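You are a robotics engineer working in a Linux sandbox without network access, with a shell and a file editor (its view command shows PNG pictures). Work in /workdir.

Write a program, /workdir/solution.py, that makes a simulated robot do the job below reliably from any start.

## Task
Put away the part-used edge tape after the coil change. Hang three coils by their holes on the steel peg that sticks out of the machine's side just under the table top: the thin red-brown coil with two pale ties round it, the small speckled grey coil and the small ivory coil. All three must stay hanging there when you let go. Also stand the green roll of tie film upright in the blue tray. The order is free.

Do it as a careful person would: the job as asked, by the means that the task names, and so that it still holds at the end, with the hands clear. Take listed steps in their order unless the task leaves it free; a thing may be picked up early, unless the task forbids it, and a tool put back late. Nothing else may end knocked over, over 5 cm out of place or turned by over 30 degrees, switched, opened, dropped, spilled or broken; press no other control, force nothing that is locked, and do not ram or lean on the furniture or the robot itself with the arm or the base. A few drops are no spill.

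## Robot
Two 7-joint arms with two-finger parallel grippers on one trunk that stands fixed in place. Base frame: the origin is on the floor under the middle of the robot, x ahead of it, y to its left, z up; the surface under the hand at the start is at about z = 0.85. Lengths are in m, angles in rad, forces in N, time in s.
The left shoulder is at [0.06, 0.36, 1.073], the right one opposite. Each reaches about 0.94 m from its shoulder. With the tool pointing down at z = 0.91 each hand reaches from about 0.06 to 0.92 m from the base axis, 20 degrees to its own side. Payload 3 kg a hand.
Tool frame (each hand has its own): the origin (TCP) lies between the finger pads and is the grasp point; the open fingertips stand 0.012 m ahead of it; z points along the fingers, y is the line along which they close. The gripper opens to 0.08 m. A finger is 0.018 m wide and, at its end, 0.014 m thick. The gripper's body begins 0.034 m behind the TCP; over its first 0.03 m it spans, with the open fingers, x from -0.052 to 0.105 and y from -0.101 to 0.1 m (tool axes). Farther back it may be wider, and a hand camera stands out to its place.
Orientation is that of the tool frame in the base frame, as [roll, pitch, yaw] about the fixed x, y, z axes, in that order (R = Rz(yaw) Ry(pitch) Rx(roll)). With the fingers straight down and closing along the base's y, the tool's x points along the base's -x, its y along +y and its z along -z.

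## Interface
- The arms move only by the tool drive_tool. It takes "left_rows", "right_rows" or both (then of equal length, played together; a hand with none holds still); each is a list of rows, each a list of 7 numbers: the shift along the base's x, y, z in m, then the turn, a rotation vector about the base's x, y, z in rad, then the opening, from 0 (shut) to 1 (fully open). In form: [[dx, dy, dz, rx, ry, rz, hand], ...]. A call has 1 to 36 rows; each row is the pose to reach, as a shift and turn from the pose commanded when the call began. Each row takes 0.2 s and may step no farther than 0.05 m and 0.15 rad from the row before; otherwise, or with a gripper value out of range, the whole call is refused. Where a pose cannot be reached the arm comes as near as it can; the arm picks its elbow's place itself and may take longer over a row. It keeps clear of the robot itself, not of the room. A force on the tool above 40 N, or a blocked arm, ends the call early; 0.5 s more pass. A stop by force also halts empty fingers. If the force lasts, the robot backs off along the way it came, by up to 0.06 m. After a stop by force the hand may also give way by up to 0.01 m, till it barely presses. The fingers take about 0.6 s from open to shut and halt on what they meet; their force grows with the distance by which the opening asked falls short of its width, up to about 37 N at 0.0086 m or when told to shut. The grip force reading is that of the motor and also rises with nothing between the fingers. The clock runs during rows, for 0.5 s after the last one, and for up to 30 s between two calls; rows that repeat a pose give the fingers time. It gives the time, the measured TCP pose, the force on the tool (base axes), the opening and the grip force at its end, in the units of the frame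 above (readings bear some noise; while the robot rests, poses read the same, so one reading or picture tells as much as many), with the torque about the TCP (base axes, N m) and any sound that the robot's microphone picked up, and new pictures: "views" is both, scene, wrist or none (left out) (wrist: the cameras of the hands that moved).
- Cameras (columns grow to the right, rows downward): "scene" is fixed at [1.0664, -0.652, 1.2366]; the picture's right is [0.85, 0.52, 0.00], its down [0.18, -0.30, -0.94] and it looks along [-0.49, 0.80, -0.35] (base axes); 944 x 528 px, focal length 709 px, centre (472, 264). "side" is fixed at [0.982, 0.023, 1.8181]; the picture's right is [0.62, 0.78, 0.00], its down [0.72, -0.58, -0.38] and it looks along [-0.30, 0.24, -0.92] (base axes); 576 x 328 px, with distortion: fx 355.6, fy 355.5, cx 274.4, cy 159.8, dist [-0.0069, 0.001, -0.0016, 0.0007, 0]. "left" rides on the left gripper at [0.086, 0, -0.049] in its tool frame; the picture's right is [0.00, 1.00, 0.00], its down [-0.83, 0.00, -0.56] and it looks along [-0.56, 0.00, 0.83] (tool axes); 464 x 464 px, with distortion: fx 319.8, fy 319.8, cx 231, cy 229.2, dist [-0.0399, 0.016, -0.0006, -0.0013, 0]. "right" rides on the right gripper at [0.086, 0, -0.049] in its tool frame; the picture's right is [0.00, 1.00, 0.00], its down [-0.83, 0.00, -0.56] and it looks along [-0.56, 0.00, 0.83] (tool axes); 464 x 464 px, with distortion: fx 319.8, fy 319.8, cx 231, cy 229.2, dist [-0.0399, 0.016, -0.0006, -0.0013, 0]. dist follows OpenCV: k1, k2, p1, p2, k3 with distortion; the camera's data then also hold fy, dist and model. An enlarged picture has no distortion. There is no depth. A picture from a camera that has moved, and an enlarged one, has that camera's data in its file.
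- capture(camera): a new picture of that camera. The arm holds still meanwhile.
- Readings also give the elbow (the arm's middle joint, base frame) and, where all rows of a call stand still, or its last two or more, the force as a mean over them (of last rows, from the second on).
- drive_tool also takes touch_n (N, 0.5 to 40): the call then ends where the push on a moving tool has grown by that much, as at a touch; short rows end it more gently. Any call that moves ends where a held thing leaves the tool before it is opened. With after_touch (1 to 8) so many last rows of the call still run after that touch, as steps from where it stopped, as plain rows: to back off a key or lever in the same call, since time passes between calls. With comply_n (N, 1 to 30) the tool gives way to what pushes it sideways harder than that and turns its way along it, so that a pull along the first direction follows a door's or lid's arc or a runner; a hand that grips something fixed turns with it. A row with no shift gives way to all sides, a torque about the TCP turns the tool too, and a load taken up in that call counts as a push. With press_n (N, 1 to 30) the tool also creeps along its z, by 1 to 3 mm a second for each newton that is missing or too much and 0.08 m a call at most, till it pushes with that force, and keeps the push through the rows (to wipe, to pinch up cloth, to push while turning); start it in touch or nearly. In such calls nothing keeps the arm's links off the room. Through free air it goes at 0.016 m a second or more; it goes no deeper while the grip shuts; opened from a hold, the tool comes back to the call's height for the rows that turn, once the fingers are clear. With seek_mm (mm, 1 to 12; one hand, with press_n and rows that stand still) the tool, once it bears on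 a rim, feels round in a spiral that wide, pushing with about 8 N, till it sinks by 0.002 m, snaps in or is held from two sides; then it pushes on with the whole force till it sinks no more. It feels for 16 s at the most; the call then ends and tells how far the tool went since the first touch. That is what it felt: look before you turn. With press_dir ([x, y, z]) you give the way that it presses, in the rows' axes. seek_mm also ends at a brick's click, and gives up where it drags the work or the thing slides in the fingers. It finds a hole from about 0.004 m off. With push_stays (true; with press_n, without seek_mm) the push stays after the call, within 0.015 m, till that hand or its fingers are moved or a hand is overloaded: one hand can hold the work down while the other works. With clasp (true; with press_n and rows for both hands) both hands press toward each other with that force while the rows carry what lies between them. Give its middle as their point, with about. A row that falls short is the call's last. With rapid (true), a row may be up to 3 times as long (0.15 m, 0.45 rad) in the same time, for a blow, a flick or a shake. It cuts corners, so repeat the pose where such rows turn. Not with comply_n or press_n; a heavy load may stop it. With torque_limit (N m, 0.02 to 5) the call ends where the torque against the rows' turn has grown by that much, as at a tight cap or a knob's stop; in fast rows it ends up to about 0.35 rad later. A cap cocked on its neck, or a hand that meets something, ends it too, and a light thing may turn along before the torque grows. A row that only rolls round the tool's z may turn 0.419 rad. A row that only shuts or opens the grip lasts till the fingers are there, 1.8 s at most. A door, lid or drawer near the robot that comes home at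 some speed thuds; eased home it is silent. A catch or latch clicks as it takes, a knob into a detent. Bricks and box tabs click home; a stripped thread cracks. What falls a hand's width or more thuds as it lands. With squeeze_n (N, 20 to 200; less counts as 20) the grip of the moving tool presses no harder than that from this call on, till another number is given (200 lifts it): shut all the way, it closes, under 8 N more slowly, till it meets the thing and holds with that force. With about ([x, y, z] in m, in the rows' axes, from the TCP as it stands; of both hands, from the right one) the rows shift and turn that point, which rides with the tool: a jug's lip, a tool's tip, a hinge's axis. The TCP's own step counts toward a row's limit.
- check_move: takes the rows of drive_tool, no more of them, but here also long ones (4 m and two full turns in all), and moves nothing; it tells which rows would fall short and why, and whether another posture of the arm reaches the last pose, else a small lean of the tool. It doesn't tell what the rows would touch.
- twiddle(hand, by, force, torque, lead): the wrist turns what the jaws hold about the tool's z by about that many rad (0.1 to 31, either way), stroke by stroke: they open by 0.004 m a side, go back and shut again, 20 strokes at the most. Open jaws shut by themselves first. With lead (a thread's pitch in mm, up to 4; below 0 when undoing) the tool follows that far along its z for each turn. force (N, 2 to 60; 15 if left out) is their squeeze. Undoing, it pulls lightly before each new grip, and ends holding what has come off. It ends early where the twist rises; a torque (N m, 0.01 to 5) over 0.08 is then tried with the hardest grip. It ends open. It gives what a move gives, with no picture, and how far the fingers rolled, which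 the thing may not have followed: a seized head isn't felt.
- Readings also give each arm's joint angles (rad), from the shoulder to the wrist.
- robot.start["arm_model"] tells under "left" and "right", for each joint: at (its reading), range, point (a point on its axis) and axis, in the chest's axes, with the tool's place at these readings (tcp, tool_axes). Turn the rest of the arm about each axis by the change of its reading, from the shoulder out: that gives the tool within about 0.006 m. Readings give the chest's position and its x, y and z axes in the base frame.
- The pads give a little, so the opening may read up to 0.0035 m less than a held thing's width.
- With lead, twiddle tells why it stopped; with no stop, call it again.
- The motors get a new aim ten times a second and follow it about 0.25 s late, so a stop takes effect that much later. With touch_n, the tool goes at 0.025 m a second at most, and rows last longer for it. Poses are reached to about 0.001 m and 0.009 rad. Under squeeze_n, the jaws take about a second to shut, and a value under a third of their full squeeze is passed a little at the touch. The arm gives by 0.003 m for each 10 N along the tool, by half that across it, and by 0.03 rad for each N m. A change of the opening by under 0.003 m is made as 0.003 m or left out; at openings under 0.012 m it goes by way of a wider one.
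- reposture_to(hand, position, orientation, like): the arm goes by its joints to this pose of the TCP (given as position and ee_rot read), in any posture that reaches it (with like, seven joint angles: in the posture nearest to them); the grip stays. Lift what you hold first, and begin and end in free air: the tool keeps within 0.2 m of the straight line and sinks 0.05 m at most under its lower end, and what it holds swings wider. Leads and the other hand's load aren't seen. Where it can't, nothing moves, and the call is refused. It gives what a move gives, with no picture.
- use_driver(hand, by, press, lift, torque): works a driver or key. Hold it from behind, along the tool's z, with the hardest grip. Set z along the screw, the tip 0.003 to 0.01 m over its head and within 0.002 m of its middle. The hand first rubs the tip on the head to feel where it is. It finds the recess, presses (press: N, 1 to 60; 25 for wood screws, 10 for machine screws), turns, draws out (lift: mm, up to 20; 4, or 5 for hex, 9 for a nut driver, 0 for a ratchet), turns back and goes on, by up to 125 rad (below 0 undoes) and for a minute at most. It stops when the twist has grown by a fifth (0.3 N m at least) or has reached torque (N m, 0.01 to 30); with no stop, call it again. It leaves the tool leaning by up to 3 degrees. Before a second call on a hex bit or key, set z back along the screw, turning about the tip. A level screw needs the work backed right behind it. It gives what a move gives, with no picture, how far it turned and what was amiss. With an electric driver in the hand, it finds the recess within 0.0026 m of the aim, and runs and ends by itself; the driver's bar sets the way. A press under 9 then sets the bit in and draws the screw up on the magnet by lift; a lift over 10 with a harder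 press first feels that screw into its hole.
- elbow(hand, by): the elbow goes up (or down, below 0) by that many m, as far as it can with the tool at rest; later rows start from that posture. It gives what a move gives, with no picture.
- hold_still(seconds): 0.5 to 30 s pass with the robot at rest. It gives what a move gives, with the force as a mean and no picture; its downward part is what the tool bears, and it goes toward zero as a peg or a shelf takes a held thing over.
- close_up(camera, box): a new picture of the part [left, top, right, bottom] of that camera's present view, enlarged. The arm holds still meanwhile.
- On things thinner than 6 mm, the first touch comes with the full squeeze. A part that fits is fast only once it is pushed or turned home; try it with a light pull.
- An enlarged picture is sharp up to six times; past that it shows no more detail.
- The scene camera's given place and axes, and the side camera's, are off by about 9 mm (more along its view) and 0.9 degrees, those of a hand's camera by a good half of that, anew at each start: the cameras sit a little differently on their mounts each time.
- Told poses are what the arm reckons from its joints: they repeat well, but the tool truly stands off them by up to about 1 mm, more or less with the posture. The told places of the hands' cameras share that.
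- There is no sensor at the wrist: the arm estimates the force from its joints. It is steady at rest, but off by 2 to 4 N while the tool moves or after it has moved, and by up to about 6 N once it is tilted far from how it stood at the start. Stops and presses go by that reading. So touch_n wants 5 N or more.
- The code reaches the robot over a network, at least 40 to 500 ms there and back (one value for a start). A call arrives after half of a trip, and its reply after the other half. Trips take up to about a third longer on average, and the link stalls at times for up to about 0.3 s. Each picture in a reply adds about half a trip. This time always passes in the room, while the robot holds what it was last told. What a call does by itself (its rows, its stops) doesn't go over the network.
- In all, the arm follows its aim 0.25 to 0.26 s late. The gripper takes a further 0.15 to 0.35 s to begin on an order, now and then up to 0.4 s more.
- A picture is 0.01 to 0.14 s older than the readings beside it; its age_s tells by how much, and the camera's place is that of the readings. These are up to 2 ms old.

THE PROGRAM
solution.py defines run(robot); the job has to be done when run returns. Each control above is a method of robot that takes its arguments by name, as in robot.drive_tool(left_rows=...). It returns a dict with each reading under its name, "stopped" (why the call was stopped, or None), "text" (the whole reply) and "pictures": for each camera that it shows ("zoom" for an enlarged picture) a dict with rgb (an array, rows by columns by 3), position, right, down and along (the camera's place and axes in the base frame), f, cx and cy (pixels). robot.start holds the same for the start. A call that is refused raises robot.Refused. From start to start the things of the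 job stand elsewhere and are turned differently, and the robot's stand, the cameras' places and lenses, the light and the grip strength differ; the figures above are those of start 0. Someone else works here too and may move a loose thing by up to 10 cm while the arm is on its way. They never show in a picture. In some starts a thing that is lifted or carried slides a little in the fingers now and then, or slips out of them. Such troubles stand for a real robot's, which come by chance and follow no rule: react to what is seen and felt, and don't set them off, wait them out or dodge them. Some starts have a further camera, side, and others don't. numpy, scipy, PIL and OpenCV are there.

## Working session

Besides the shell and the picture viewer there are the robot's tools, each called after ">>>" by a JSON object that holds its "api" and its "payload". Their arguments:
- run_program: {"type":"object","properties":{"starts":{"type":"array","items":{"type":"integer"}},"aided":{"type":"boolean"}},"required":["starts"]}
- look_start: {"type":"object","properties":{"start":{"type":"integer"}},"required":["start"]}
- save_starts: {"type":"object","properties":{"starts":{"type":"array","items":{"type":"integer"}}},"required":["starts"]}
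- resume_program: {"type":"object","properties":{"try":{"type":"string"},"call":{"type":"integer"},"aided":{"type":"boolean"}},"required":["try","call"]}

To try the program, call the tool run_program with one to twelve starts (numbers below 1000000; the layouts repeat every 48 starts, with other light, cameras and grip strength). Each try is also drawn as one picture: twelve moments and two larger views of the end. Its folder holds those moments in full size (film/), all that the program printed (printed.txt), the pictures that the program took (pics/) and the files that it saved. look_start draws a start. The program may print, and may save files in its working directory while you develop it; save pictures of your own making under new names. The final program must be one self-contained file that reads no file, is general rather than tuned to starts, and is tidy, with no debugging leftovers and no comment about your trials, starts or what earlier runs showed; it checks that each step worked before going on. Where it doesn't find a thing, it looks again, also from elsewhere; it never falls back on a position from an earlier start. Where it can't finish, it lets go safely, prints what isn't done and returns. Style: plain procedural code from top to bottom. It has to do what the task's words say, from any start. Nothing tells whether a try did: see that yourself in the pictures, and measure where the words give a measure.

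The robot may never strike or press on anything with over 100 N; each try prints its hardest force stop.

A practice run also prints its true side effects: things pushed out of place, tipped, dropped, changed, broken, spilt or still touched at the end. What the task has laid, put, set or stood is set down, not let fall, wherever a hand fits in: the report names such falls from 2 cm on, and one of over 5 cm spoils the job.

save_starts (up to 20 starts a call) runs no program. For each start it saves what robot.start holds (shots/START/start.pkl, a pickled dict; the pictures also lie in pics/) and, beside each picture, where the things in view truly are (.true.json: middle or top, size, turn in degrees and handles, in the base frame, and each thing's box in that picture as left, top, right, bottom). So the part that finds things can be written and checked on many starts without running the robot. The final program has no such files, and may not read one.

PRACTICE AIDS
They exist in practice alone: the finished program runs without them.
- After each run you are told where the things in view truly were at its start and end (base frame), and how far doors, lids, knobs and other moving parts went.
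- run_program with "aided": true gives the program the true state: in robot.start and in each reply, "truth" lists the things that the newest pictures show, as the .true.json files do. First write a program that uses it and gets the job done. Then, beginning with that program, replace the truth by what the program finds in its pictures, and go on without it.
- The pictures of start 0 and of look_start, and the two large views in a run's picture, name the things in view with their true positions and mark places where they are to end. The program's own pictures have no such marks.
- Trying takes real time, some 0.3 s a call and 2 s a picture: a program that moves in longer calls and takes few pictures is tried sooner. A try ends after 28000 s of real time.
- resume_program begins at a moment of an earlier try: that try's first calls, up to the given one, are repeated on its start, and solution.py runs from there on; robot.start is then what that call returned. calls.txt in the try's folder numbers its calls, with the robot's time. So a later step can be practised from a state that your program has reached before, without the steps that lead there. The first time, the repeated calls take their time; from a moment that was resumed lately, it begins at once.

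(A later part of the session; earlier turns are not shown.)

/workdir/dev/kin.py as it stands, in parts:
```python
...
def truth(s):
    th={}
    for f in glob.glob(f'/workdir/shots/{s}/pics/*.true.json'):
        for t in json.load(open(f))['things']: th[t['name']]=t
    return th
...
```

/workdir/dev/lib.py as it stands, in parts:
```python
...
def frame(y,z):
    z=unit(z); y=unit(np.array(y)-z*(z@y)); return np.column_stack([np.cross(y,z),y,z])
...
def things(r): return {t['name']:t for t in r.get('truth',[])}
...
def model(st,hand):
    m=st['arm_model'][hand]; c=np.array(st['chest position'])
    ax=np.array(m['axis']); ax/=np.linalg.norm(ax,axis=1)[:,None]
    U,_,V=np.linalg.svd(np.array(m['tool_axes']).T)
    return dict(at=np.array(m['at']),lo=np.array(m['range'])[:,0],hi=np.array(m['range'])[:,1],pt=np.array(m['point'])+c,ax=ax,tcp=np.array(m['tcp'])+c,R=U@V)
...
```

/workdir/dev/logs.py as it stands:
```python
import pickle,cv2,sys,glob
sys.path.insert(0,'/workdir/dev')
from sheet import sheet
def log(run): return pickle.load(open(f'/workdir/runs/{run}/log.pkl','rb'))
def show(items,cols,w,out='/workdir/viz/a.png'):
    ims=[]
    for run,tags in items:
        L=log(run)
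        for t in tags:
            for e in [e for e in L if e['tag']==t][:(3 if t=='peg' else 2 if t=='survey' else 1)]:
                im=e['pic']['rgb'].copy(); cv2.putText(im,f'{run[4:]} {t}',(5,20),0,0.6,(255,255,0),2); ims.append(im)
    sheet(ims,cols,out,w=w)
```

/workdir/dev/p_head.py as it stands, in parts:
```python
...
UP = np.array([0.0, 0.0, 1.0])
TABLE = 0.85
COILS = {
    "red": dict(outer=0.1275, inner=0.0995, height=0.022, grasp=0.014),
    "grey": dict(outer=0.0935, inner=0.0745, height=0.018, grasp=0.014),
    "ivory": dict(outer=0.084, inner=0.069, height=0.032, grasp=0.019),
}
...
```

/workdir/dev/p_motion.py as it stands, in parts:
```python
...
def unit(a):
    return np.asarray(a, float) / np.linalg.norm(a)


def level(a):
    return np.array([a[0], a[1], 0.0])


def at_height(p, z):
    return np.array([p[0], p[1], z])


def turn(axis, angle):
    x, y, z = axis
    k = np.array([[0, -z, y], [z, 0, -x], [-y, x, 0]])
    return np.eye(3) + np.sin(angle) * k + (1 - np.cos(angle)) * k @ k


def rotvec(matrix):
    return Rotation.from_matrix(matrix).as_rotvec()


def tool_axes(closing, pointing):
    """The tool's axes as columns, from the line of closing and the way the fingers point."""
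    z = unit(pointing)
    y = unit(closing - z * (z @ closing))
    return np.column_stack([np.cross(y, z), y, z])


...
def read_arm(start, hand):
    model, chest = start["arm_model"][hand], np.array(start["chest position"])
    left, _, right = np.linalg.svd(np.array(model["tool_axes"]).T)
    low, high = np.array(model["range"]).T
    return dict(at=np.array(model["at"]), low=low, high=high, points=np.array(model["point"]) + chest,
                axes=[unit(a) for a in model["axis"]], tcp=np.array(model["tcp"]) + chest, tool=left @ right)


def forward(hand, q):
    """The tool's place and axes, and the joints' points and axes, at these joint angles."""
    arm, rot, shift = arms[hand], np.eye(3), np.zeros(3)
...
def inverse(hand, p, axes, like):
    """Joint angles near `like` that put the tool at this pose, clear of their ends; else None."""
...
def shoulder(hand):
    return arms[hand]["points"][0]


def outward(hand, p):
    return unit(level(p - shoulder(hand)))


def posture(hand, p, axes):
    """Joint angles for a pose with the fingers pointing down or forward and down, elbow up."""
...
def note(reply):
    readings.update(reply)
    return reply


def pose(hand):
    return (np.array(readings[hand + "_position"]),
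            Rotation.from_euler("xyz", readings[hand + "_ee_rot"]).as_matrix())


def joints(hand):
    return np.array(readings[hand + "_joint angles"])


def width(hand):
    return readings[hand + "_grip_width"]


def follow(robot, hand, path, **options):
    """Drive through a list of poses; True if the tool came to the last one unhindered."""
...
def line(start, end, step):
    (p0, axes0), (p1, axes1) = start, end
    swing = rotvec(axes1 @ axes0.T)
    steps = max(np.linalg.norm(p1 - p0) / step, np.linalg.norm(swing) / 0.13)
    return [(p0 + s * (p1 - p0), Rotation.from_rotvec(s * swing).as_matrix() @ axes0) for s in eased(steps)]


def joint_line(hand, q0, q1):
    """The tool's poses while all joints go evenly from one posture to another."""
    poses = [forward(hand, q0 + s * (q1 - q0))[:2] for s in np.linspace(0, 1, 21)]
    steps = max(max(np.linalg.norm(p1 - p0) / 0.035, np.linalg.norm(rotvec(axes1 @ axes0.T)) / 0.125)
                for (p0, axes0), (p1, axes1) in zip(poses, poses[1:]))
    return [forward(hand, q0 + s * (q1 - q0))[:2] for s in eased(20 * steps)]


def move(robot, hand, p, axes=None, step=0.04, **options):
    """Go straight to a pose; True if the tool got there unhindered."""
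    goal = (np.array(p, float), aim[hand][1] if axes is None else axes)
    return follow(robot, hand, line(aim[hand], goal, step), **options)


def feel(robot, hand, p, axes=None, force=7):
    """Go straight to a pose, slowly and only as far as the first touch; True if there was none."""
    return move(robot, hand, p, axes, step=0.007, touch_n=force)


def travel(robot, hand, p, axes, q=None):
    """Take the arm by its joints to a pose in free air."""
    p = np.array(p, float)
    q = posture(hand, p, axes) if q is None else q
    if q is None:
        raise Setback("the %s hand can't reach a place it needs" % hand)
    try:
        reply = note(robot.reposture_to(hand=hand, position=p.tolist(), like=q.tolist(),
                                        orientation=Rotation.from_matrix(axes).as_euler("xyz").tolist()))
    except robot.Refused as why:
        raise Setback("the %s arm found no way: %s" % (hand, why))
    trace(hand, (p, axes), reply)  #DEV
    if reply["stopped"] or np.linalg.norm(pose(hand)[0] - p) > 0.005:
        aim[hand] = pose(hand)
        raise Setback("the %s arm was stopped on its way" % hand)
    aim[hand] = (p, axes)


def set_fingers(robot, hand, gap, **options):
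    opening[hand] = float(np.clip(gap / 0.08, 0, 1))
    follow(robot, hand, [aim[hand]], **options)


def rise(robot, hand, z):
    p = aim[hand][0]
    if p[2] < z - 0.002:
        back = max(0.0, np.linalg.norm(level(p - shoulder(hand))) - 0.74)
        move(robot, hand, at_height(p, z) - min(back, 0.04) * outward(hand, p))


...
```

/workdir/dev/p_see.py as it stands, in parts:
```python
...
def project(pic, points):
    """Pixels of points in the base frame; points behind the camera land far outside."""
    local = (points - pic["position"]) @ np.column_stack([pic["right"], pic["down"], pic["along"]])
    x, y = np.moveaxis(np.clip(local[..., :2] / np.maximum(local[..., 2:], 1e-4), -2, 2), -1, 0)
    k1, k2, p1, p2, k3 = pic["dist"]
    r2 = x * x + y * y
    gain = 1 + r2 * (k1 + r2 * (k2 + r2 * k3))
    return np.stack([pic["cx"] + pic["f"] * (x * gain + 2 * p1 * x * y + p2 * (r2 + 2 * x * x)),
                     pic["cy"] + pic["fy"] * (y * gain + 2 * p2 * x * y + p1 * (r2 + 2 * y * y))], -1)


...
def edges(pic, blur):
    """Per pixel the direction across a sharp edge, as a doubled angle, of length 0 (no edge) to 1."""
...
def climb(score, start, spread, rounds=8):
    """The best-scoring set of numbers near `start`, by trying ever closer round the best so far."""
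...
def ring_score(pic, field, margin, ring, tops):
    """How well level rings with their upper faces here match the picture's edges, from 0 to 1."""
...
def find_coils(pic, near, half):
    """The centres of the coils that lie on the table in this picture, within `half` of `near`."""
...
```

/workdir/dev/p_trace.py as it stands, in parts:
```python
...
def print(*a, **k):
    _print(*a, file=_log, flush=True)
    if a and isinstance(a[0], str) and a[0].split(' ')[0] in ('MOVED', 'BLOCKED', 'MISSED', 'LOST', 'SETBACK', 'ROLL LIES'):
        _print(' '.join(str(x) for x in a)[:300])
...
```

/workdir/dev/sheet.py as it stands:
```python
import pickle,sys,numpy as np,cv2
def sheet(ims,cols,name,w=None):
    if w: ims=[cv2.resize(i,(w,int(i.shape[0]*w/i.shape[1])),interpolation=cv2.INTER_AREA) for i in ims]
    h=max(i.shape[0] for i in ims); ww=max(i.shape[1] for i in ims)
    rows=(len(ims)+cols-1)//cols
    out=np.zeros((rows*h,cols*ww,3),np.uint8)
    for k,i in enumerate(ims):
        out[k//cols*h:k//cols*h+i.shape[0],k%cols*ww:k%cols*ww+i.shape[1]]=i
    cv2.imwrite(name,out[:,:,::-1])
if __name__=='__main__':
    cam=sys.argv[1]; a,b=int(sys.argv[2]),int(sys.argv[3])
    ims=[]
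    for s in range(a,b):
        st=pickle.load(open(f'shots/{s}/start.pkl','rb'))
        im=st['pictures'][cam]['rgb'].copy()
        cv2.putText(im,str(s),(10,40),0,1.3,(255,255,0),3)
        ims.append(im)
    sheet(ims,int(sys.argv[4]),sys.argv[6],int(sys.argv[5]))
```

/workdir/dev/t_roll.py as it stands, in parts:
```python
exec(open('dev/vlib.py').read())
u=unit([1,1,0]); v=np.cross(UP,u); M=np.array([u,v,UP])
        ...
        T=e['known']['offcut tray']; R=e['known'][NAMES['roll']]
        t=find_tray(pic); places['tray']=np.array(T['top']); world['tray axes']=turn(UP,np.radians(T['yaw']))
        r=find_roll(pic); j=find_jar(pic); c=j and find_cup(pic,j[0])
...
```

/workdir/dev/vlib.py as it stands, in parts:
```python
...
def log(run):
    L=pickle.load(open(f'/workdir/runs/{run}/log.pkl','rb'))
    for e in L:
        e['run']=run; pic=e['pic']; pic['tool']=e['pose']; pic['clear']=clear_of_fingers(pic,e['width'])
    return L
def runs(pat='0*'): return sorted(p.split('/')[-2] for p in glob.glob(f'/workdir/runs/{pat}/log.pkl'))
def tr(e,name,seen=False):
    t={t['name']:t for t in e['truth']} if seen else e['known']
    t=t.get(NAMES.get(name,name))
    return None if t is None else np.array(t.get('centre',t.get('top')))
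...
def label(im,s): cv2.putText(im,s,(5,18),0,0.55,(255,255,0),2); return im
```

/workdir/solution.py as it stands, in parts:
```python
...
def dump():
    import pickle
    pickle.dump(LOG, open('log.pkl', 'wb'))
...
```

View /workdir/viz/a.png

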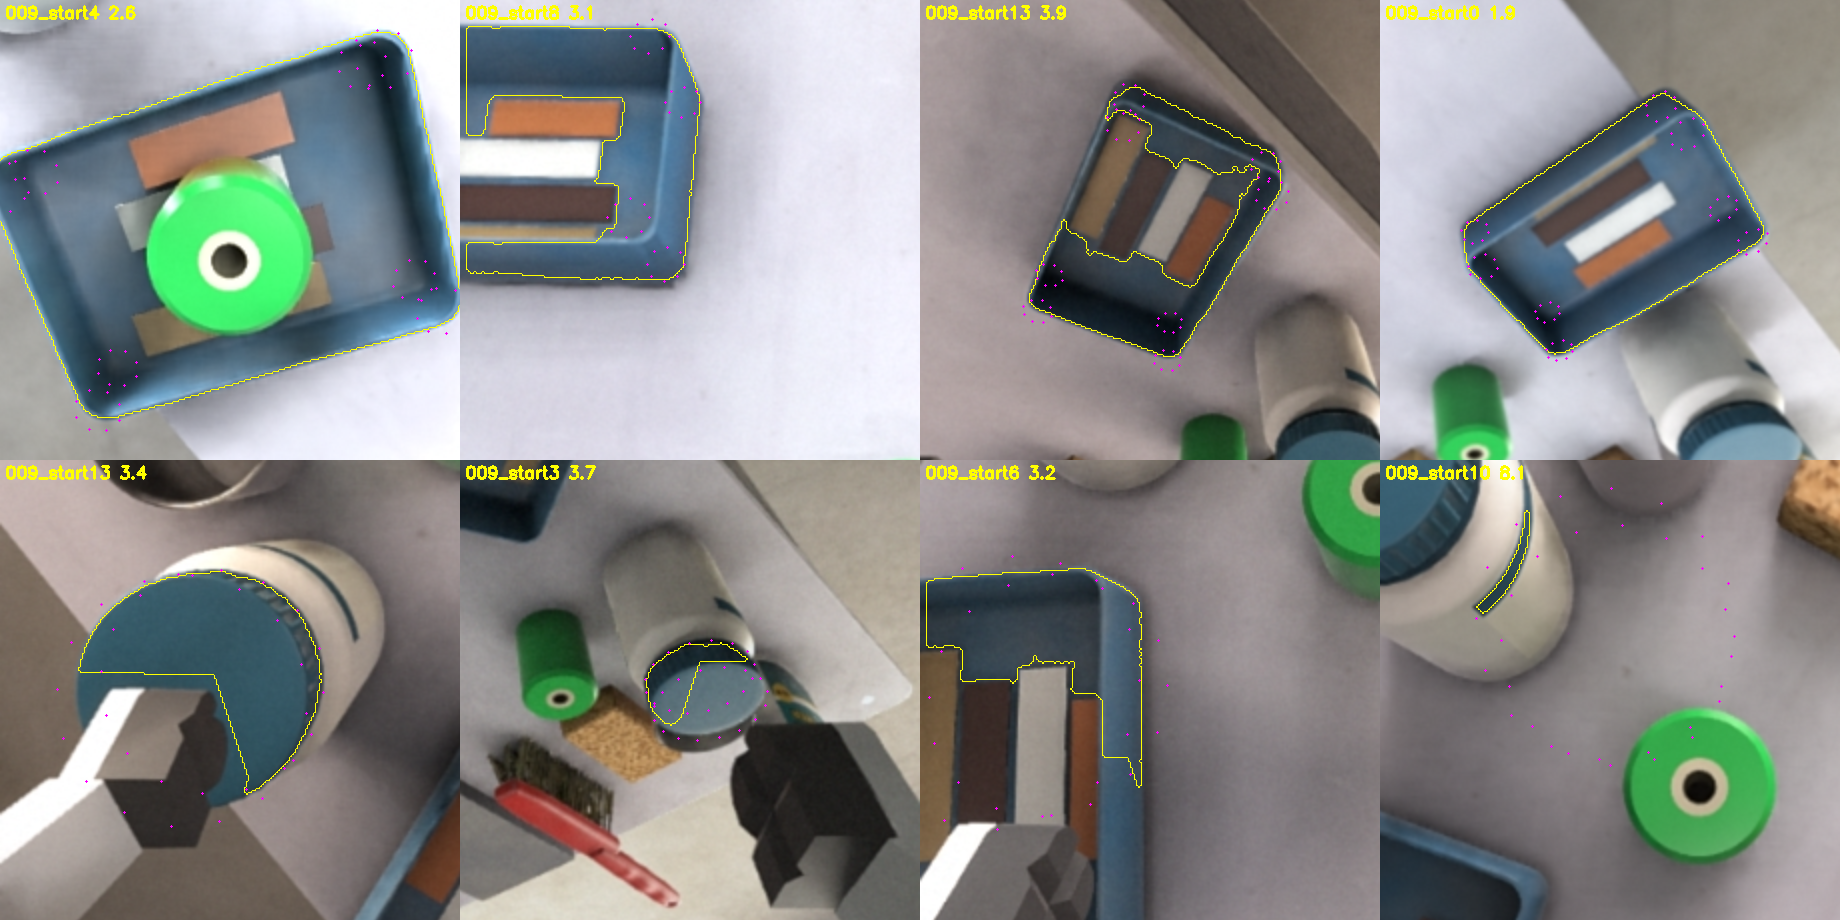

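```bash
cd /workdir && python3 - <<'E'
import sys; sys.path.insert(0,'dev')
import kin, collections
d=collections.defaultdict(list)
for s in range(36):
    for n,t in kin.truth(s).items(): d[n].append(tuple(t['size']))
for n,v in d.items(): print(n,len(v),sorted(set(v))[:14])
print([ (s,kin.truth(s)['offcut tray']['size'],kin.truth(s)['offcut tray']['top'][2]) for s in range(14)])
E
```

```text
red-brown tape coil 36 [(0.256, 0.256, 0.022)]
coil peg 36 [(0.014, 0.11)]
small grey tape coil 36 [(0.19, 0.19, 0.018)]
small ivory tape coil 36 [(0.17, 0.17, 0.032)]
green tie film roll 36 [(0.061, 0.058, 0.072)]
offcut tray 36 [(0.164, 0.114)]
hard felt pad 12 [(0.085, 0.055, 0.025)]
part label 13 [(0.06, 0.04, 0.0)]
oak drawer panel 12 [(0.26, 0.14, 0.018)]
blue offcut tray 31 [(0.17, 0.12, 0.045)]
tape offcut 32 [(0.07, 0.022, 0.001), (0.078, 0.022, 0.001), (0.086, 0.022, 0.001), (0.094, 0.022, 0.001)]
lid 15 [(0.072, 0.071, 0.015)]
glue pellet jar 12 [(0.084, 0.084, 0.128)]
steel measuring cup 2 [(0.078, 0.076, 0.08)]
wooden rubbing block 1 [(0.17, 0.032, 0.032)]
shelf label 1 [(0.05, 0.034, 0.0)]
[(0, [0.164, 0.114], 0.854), (1, [0.164, 0.114], 0.854), (2, [0.164, 0.114], 0.854), (3, [0.164, 0.114], 0.854), (4, [0.164, 0.114], 0.854), (5, [0.164, 0.114], 0.854), (6, [0.164, 0.114], 0.854), (7, [0.164, 0.114], 0.854), (8, [0.164, 0.114], 0.854), (9, [0.164, 0.114], 0.854), (10, [0.164, 0.114], 0.854), (11, [0.164, 0.114], 0.854), (12, [0.164, 0.114], 0.854), (13, [0.164, 0.114], 0.854)]
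```

```bash
cd /workdir && cat > dev/t_cal.py <<'E'
exec(open('dev/vlib.py').read())
def ring3d(pic,name,centre):
    ring=COILS[name]; top=centre+ring['height']*UP
    scale = 0.83 * pic["f"] / (pic["position"][2] - TABLE - 0.025)
    spread = max(1.0, 0.002 * scale)
    field = cv2.GaussianBlur(edges(pic, max(1.0, 0.001 * scale)), (0, 0), spread)
    sight=top-pic['position']; frame=tool_axes(pic['right'],sight)
    best,fit=climb(lambda t:ring_score(pic,field,3*spread,ring,top+t@frame.T),np.zeros(3),np.array([.004,.004,.02]))
    return top+frame@best,fit
for run in runs()[3:]:
    L=log(run)
    for hand in('right','left'):
        o=[]
        for e in L:
            if e['hand']!=hand or not e['tag'].startswith('hover') or 'roll' in e['tag']: continue
            n=e['tag'].split()[1]; C=tr(e,n,True)
            if C is None: continue
            pic=e['pic']; f=find_coils(pic,C,.03)
            if n not in f: continue
            top,fit=ring3d(pic,n,f[n])
            o.append('%s %s %.2f'%(n[0],' '.join('%3.0f'%x for x in 1000*np.array([pic['right'],pic['down'],pic['along']])@(at_height(C,TABLE+COILS[n]['height'])-top)),fit))
        print(run[4:],hand[0],' | '.join(o[:6]))
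E
python3 dev/t_cal.py
```

```text
start0 r r   2  -4   5 0.38 | g  -1  -5   9 0.41 | i   4  -4   1 0.34
start0 l i  -1  -3   0 0.37
start10 r r   8   0  -1 0.36 | g   5  -1   3 0.43 | i   9   0  -5 0.32
start10 l i   0   1  -0 0.33 | i   2   1   1 0.32
start11 r r  -3   6   1 0.36 | g  -6   9   4 0.43 | g  -4   8   5 0.42 | i  -4   8  -0 0.33
start11 l i   6   1   2 0.33
start12 r g   2  -4   3 0.38 | r   4  -4  -0 0.33 | r   4  -3   1 0.32 | i   3  -4  -2 0.31
start12 l i  -4   0   1 0.32
start13 r r   7  -0   4 0.35 | r   8   0   3 0.36 | g   5  -0   8 0.43 | i   8   0   1 0.32
start13 l i  -3   5  -7 0.32
start2 r r  -3  -3  -3 0.34 | g  -5  -3  -0 0.38 | i  -1  -2  -6 0.32
start2 l i  -1  -3  -0 0.30
start3 r r  -1  -3   3 0.33 | r  -0  -3   2 0.36
start3 l 
start4 r r   1   2  -3 0.37 | r   1   2  -3 0.39 | g  -2   1   1 0.40 | i   0   2  -5 0.32
start4 l i   5   0 -12 0.28 | i   4   0 -12 0.30 | i   4   0 -13 0.29
start5 r g  -1   6  -5 0.42 | r   0   5  -7 0.36 | i  -0   5  -8 0.33 | i  -0   5  -7 0.33
start5 l i   3  -1   0 0.33
start6 r r  -6  -4 -13 0.37 | g  -6  -3 -13 0.37 | g  -8  -3 -12 0.41 | i  -4  -2 -18 0.35
start6 l i   0   1   6 0.34
start8 r r  -1  -4  -8 0.37 | g  -3  -2  -6 0.42 | i   0  -3 -11 0.33
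start8 l i   6   2  -2 0.31
start9 r g  -3  -5   6 0.39 | g  -2  -6   4 0.38 | r   1  -7   2 0.33 | i   2  -4  -3 0.35
start9 l g   1  -1   7 0.40 | i  -3   1  -1 0.30
start3 r r  -1  -3   3 0.33 | g  -3  -3   4 0.41 | i   1  -1  -3 0.36 | i   2  -1  -2 0.35
start3 l i  -3   4   5 0.32
start51 r r   4  -2  -5 0.33 | g   2  -2  -0 0.39 | i   6  -0  -9 0.34
start51 l i   3   1  -3 0.30
```

```bash
cd /workdir && grep -h -A1 "THREAD" runs/009_start{0,2,3,4,5,6,8,9}/trace.txt | grep -v '^--' | paste - - | cut -c1-150; grep -h HUNG runs/009_start{0,2,3,4}/trace.txt | awk 'NR%6>3||NR%6==0' ; grep -B5 "THREAD" runs/009_start2/trace.txt | cut -c1-210 | head -13; python3 -c "
import sys; sys.path.insert(0,'dev')
from logs import *
show([('009_start0',['front red','front grey','front ivory']),('009_start5',['front grey','front red','front ivory']),('009_start9',['front red','front grey','front ivory']),('009_start13',['front red','front grey','front ivory'])],6,310)"
```

```text
THREAD [True, True, True, False] stop above 0.004070900702479247	HELD down red [  -3. -112.    3.] tilt 85 yaw 159.0
THREAD [True, True, True, False] stop above -0.0033494427106655804	HELD down grey [  4. -84.   5.] tilt 85 yaw 129.0
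THREAD [True, True, True, False] stop above 0.00039402775336788254	HELD down ivory [  2. -75.   3.] tilt 85 yaw 143.0
THREAD [True, True, True, False] stop above -0.005784249963894222	HELD down red [   7. -113.    5.] tilt 85 yaw -48.0
THREAD [True, True, True, False] stop above -0.001263596686344547	HELD down grey [  1. -85.   6.] tilt 85 yaw -23.0
THREAD [True, True, True, False] stop above -0.0013991227031972826	HELD down ivory [  4. -76.   4.] tilt 85 yaw 132.0
THREAD [True, True, True, False] stop above 0.008142973281312152	HELD down red [  -6. -112.    4.] tilt 83 yaw -45.0
THREAD [True, True, True, False] stop above 0.006251003441044852	HELD down grey [ -5. -85.  15.] tilt 84 yaw 137.0
THREAD [True, True, True, False] stop above 0.005518774608400348	HELD down ivory [ -3. -75.   3.] tilt 85 yaw -46.0
THREAD [True, True, True, False] stop above -0.00486908483438379	HELD down grey [  6. -85.   5.] tilt 85 yaw -44.0
THREAD [True, True, True, False] stop above -0.001864456890602301	HELD down red [   3. -113.    4.] tilt 85 yaw -46.0
THREAD [True, True, True, False] stop above -0.0017092927929048072	HELD down ivory [  4. -75.   3.] tilt 85 yaw -65.0
THREAD [True, True, True, False] stop above 0.0006468616789375067	HELD down red [   2. -112.    4.] tilt 85 yaw 134.0
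THREAD [True, True, True, False] stop above 0.00294507241232725	HELD down grey [ -3. -84.   5.] tilt 85 yaw -42.0
THREAD [True, True, True, False] stop above 0.0051634366208650395	HELD down ivory [ -3. -75.   2.] tilt 85 yaw 134.0
THREAD [True, True, True, False] stop above -0.005871543750360138	HELD down red [   9. -112.    2.] tilt 86 yaw -46.0
THREAD [True, True, True, False] stop above 0.003959755635433871	HELD down grey [ -3. -84.   4.] tilt 85 yaw -53.0
THREAD [True, True, True, False] stop above 0.00407479929769897	HELD down ivory [ -2. -75.   2.] tilt 85 yaw 151.0
THREAD [True, True, True, False] stop above -0.0022923183057517666	HELD down grey [  3. -85.   5.] tilt 85 yaw 133.0
THREAD [True, True, True, False] stop above 0.009446994769815788	HELD down red [ -10. -112.    2.] tilt 82 yaw -15.0
THREAD [True, True, True, False] stop above -0.0016784785845466983	HELD down ivory [  3. -75.   3.] tilt 85 yaw 133.0
HUNG red [0.033 0.001 0.656] 85 155.0
HUNG grey [0.008 0.001 0.681] 85 129.0
HUNG ivory [-0.023  0.001  0.693] 85 142.0
HUNG red [ 0.034 -0.     0.656] 85 -48.0
HUNG grey [ 0.008 -0.     0.681] 85 -24.0
HUNG ivory [-0.022  0.001  0.693] 85 132.0
HUNG red [ 0.04  -0.     0.655] 85 -45.0
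HUNG grey [ 0.02 -0.    0.68] 85 136.0
HUNG ivory [-0.024 -0.     0.693] 85 -46.0
  r t50 p 0.521 -0.135 0.700 e 0.7/0.003 q 0.04 0.94 0.15 2.33 2.50 1.51 -0.17 F -0 -2 -4 T -0.70 -0.41 0.02 w 0.0277  
  r t53 p 0.560 -0.096 0.694 e 0.4/0.003 q 0.08 0.99 0.19 2.18 2.56 1.41 -0.15 F 1 -2 -3 T -0.54 -0.07 -0.01 w 0.0277  
  r t55 p 0.559 -0.098 0.671 e 0.8/0.003 q 0.08 1.06 0.18 2.13 2.54 1.43 -0.15 F 0 -1 -3 T -0.72 -0.25 -0.04 w 0.0277  
  r t59 p 0.609 -0.047 0.664 e 0.4/0.003 q 0.15 1.13 0.21 1.92 2.61 1.29 -0.11 F -0 -2 -3 T -0.50 -0.31 -0.04 w 0.0277  
  r t61 p 0.608 -0.048 0.648 e 6.2/0.014 q 0.15 1.18 0.21 1.88 2.60 1.30 -0.10 F 0 -2 -2 T -0.50 -0.03 -0.10 w 0.0277 stopped in row 5 (right hand): the force on the tool changed by as much as was asked; the co
THREAD [True, True, True, False] stop above -0.005784249963894222
--
  r t100 p 0.502 -0.114 0.724 e 0.9/0.005 q -0.01 0.88 0.24 2.41 2.53 1.48 -0.22 F -0 -3 0 T -0.14 0.12 0.06 w 0.0176  
  r t104 p 0.538 -0.078 0.719 e 0.4/0.006 q 0.04 0.92 0.28 2.27 2.59 1.39 -0.20 F 0 -2 0 T -0.13 0.13 0.00 w 0.0176  
  r t105 p 0.537 -0.080 0.695 e 0.6/0.004 q 0.04 0.99 0.26 2.22 2.57 1.41 -0.21 F -0 -3 0 T -0.18 0.10 0.13 w 0.0176  
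  r t108 p 0.570 -0.046 0.690 e 0.3/0.005 q 0.08 1.04 0.29 2.08 2.61 1.32 -0.19 F -1 -3 0 T -0.37 0.04 -0.14 w 0.0176  
  r t110 p 0.569 -0.046 0.679 e 10.8/0.010 q 0.08 1.08 0.28 2.06 2.60 1.33 -0.19 F 1 -4 1 T -0.24 0.05 0.05 w 0.0176 stopped in row 5 (right hand): the force on the tool changed by as much as was asked; the com
THREAD [True, True, True, False] stop above -0.001263596686344547
```

View /workdir/viz/a.png

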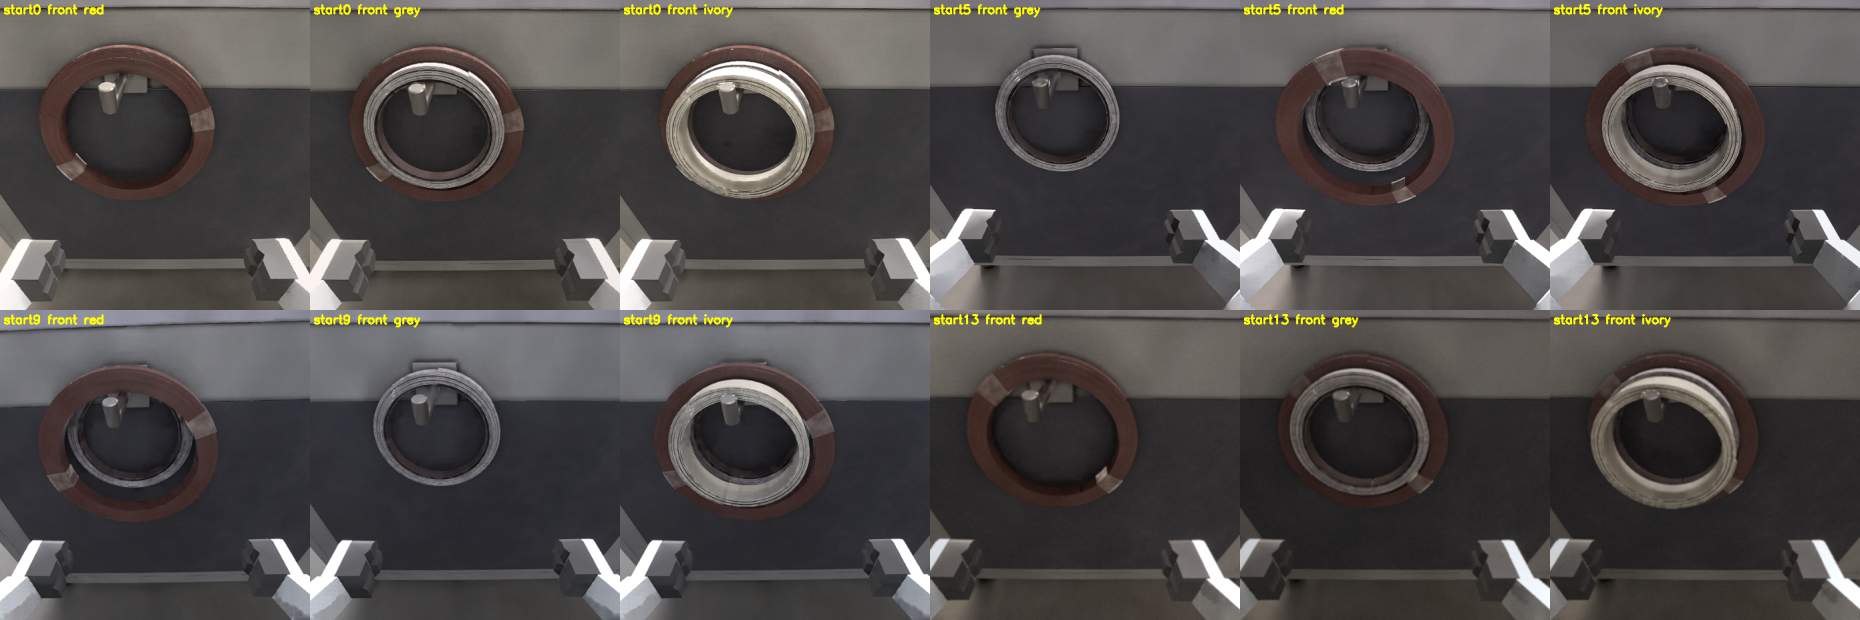

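```bash
cd /workdir && cp solution.py dev/solution_aided.py && cat > dev/p_head.py <<'E'
"""Hang three tape coils on the machine's peg and stand the green film roll in the blue tray.

Everything is found with the cameras on the hands. The right hand hangs the coils; the left hand brings
it those that it can't reach and sees to the roll. Each step is checked by sight or touch and tried anew
if it didn't work.
"""
from itertools import product, takewhile

import cv2
import numpy as np
from scipy import ndimage
from scipy.spatial import cKDTree
from scipy.spatial.transform import Rotation

UP = np.array([0.0, 0.0, 1.0])
TABLE = 0.85

# Sizes of the things. "outer" and "inner" are radii, "wall" is what the jaws read, "grasp" the TCP's height.
COILS = {
    "red": dict(outer=0.1275, inner=0.0995, height=0.022, wall=0.029, grasp=0.014),
    "grey": dict(outer=0.0943, inner=0.0752, height=0.018, wall=0.018, grasp=0.014),
    "ivory": dict(outer=0.0833, inner=0.0683, height=0.032, wall=0.018, grasp=0.019),
}
ROLL_RADIUS, ROLL_HEIGHT = 0.03, 0.072
TRAY_HALF, TRAY_RIM, TRAY_FLOOR = np.array([0.085, 0.06]), 0.045, 0.005
JAR, LID, CUP = dict(outer=0.043, height=0.112), dict(outer=0.036, height=0.131), dict(outer=0.039, height=0.08)
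OBSTACLES = [*COILS.items(), ("roll", dict(outer=0.04, height=ROLL_HEIGHT)), ("jar", JAR), ("jar", LID), ("cup", CUP)]
CLUTTER_HEIGHT = 0.035

# The peg is a rod that rises toward its free end, where a stud stands on it. Lengths count from the stud's top.
PEG_DEPTH, PEG_RISE, PEG_LENGTH = 0.093, np.radians(5), 0.118
STUD_RADIUS, STUD_HEIGHT = 0.007, 0.013

PARK = {"left": (0.30, 0.60, 1.15), "right": (0.38, -0.42, 1.15)}
LOOKOUTS = [("right", 0.65, -0.10), ("left", 0.65, 0.36), ("right", 0.65, -0.35), ("left", 0.80, 0.20),
            ("right", 0.75, 0.10), ("left", 0.75, 0.55)]
HANGING_POSTURE = [-0.55, 1.2, 0.5, 2.15, 2.05, 1.2, -0.35]

readings = {}   # the robot's latest readings
arms = {}       # per hand: its kinematics and its camera's mount
aim = {}        # per hand: the pose last commanded
opening = {}    # per hand: the opening last commanded
held = {}       # the present grip: hand, width, gap to open to, and the poses it has come through
places = {}     # where things were last seen
world = {}      # what else is known of the scene and the job


class Setback(Exception):
    """A step did not work out."""
E
python3 - <<'E'
s=open('/workdir/dev/p_motion.py').read()
s=s.replace('''    low, high = np.array(model["range"]).T
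    return dict(at=np.array(model["at"]), low=low, high=high, points=np.array(model["point"]) + chest,
                axes=[unit(a) for a in model["axis"]], tcp=np.array(model["tcp"]) + chest, tool=left @ right)
''','''    low, high = np.array(model["range"]).T
    camera, (p, axes) = start["pictures"][hand], pose(hand)
    return dict(at=np.array(model["at"]), low=low, high=high, points=np.array(model["point"]) + chest,
                axes=[unit(a) for a in model["axis"]], tcp=np.array(model["tcp"]) + chest, tool=left @ right,
                camera=(np.array(camera["position"]) - p) @ axes, view=np.array(camera["along"]) @ axes,
                camera_shift=np.zeros(3))
''')
i=s.index('def rise(')
s=s[:i]+'''def overhead(hand, p):
    """A place clear of everything on the table, over p or a little nearer where the arm is stretched."""
    back = np.clip(np.linalg.norm(level(p - shoulder(hand))) - 0.72, 0, 0.06)
    return at_height(p, TABLE + 0.21) - back * outward(hand, p)


def rise(robot, hand):
    if aim[hand][0][2] < TABLE + 0.2:
        move(robot, hand, overhead(hand, aim[hand][0]))


def park(robot, hand):
    if np.linalg.norm(aim[hand][0] - PARK[hand]) > 0.01:
        rise(robot, hand)
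        travel(robot, hand, PARK[hand], tool_axes(np.array([0.0, 1.0, 0.0]), -UP))


def make_way_for(robot, hand):
    park(robot, "left" if hand == "right" else "right")
'''
s=s.replace('''def travel(robot, hand, p, axes, q=None):''','''def travel(robot, hand, p, axes):''').replace('q = posture(hand, p, axes) if q is None else q','q = posture(hand, p, axes)')
s=s.replace('''def tool_axes(''','''def circle(count):
    angles = np.linspace(0, 2 * np.pi, count, endpoint=False)
    return np.column_stack([np.cos(angles), np.sin(angles), 0 * angles])


def grid(centre, half, step):
    """Points round `centre` at its height, in rows and columns."""
    x, y = np.meshgrid(*[np.arange(-half, half + 1e-6, step)] * 2)
    return centre + np.stack([x, y, 0 * x], -1)


def tool_axes(''')
open('/workdir/dev/p_motion.py','w').write(s)
E
cat > dev/p_see.py <<'E'


# ---------------------------------------------------------------- pictures

def camera_axes(pic):
    return np.column_stack([pic["right"], pic["down"], pic["along"]])


def project(pic, points):
    """Pixels of points in the base frame; points behind the camera land far outside."""
    local = (points - pic["position"]) @ camera_axes(pic)
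    x, y = np.moveaxis(np.clip(local[..., :2] / np.maximum(local[..., 2:], 1e-4), -2, 2), -1, 0)
    k1, k2, p1, p2, k3 = pic["dist"]
    r2 = x * x + y * y
    gain = 1 + r2 * (k1 + r2 * (k2 + r2 * k3))
    return np.stack([pic["cx"] + pic["f"] * (x * gain + 2 * p1 * x * y + p2 * (r2 + 2 * x * x)),
                     pic["cy"] + pic["fy"] * (y * gain + 2 * p2 * x * y + p1 * (r2 + 2 * y * y))], -1)


def cast(pic, pixels, z):
    """The points at height z that show at these pixels."""
    lens = np.array([[pic["f"], 0, pic["cx"]], [0, pic["fy"], pic["cy"]], [0, 0, 1]])
    flat = cv2.undistortPoints(np.array(pixels, float).reshape(-1, 1, 2), lens, np.array(pic["dist"]))[:, 0]
    rays = flat @ np.array([pic["right"], pic["down"]]) + pic["along"]
    return pic["position"] + rays * ((z - pic["position"][2]) / np.minimum(rays[:, 2:], -1e-3))


def in_view(pic):
    """The point of the table in the middle of the picture."""
    return cast(pic, [[pic["cx"], pic["cy"]]], TABLE)[0]


def sample(image, pixels):
    """The image's values at these pixels (rows of points), 0 outside it."""
    return cv2.remap(image, pixels.astype(np.float32), None, cv2.INTER_LINEAR)


def blank_out(pic, image, corners):
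    cv2.fillConvexPoly(image, cv2.convexHull(project(pic, corners).astype(np.int32)), 0)


def clear_of_fingers(pic, p, axes, gap):
    """1 where the picture shows the room, 0 on the hand's own fingers and along the border."""
    clear = np.zeros(pic["rgb"].shape[:2], np.float32)
    clear[3:-3, 3:-3] = 1
    for side in (-1, 1):
        corners = [(x, side * (gap / 2 + y), z) for x in (-0.013, 0.013)
                   for y, z in ((-0.003, 0.015), (0.018, 0.015), (0.032, -0.02), (0.032, -0.034), (-0.003, -0.034))]
        blank_out(pic, clear, p + corners @ axes.T)
    return clear


def log_colours(pic):
    return np.log(cv2.GaussianBlur(pic["rgb"], (0, 0), 0.8).astype(np.float32) + 10)


def gradients(image, blur):
    """How strongly the colour changes at each pixel, and across which doubled angle."""
    image = cv2.GaussianBlur(image, (0, 0), blur)
    gx, gy = (cv2.Sobel(image, -1, dx, 1 - dx) / 8 for dx in (1, 0))
    xx, xy, yy = (gx * gx).mean(2), (gx * gy).mean(2), (gy * gy).mean(2)
    return np.sqrt(xx + yy), np.dstack([xx - yy, 2 * xy]) / (xx + yy + 1e-12)[..., None]


def edges(pic, spread):
    """Per pixel the direction across a sharp edge, as a doubled angle of length 0 (no edge) to 1,
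    smeared over `spread` pixels."""
    blur = max(1.0, spread / 2)
    image = np.log(pic["rgb"].astype(np.float32) + 25)
    grey = image.mean(2, keepdims=True)
    image = grey + 3 * (image - grey)
    fine, direction = gradients(image, blur)
    sharp = np.maximum(fine - gradients(image, 3 * blur)[0], 0) * blur
    return cv2.GaussianBlur(direction * (pic["clear"] * sharp / (sharp + 0.008))[..., None], (0, 0), spread)


def edge_match(field, pixels, margin=0.0):
    """How well the edges follow closed outlines (rows of pixels), at each pixel or that far to its side."""
    step = np.roll(pixels, -1, 1) - np.roll(pixels, 1, 1)
    off = step[..., ::-1] * (-1, 1) / (np.linalg.norm(step, axis=2, keepdims=True) + 1e-9)
    doubled = np.stack([off[..., 0] ** 2 - off[..., 1] ** 2, 2 * off[..., 0] * off[..., 1]], 2)
    return np.sum(sample(field, pixels + margin * off) * doubled, 2)


def climb(score, start, spread, rounds=8):
    """The best-scoring set of numbers near `start` and its score, by trying ever closer round the best so far."""
    scatter = np.random.default_rng(0).uniform(-1, 1, (rounds, 60 * len(start), len(start)))
    scatter[:, 0] = 0
    best = np.array(start, float)
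    for i in range(rounds):
        tries = best + scatter[i] * spread * 0.6 ** i
        scores = score(tries)
        best = tries[np.argmax(scores)]
    return best, scores.max()


# ---------------------------------------------------------------- finding the coils

def ring_scorer(pic, near, frame=np.eye(3)):
    """A function that tells, from 0 to 1, how well rings about as far off as `near` match the picture's edges.
    It takes the ring's sizes and the middles of its upper face; the frame's z stands on that face."""
    spread = max(1.0, 0.002 * pic["f"] / ((near - pic["position"]) @ pic["along"]))
    field, spokes = edges(pic, spread), circle(32) @ frame.T

    def score(ring, tops):
        total, seen = 0, 0
        for (radius, side), depth in product(((ring["outer"], 1), (ring["inner"], -1)), (0, ring["height"])):
            points = tops[:, None] + radius * spokes - depth * frame[:, 2]
            wall_shows = side * np.sum((pic["position"] - points) * spokes, 2) > 0
            pixels = project(pic, points)
            on, beside = edge_match(field, pixels), np.maximum(edge_match(field, pixels, 3 * side * spread), 0)
            weight = sample(pic["clear"], pixels) * (wall_shows if depth else 1 - 0.5 * wall_shows)
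            total += np.sum(weight * (on - beside * (wall_shows == bool(depth))), 1)
            seen += np.sum(weight, 1)
        return total / (seen + 10)
    return score


def ring_colour(pic, colours, centre, radius):
    pixels = project(pic, centre + radius * circle(64))[None]
    shown = sample(pic["clear"], pixels)[0] > 0.99
    return np.median(sample(colours, pixels)[0][shown], 0) if shown.sum() > 3 else np.zeros(3)


def colour_credit(pic, colours, name, top):
    """What a ring's colours add to its score: only one coil is red, and only the grey one has a dark core."""
    ring = COILS[name]
    face = ring_colour(pic, colours, top, mid_radius(name))
    tint = face - ring_colour(pic, colours, at_height(top, TABLE), ring["inner"] - 0.02)
    if (tint[0] - tint[1] > 0.08) != (name == "red"):
        return -1
    core = min(ring_colour(pic, colours, top, ring["inner"] + d).mean() for d in (-0.002, 0, 0.002))
    return np.clip(0.15 * (face.mean() - core - 0.35), -0.05, 0.05) if name == "grey" else 0


def mid_radius(name):
    return (COILS[name]["outer"] + COILS[name]["inner"]) / 2


def find_coils(pic, names, near, half):
    """The centres of those of these coils that lie on the table within `half` of `near`."""
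    score, colours, rings = ring_scorer(pic, in_view(pic) + 0.025 * UP), log_colours(pic), []
    for name in names:
        ring = COILS[name]
        tops = grid(at_height(near, TABLE + ring["height"]), half, 0.006)
        scores = np.array([score(ring, row) for row in tops])
        peaks = scores == ndimage.maximum_filter(scores, 7)
        for start in tops[peaks][np.argsort(-scores[peaks])[:5]]:
            top, fit = climb(lambda tries: score(ring, tries), start, np.array([0.006, 0.006, 0]), 4)
            rings.append((fit + colour_credit(pic, colours, name, top), name, at_height(top, TABLE)))
    found = {}
    for fit, name, centre in sorted(rings, key=lambda ring: -ring[0]):
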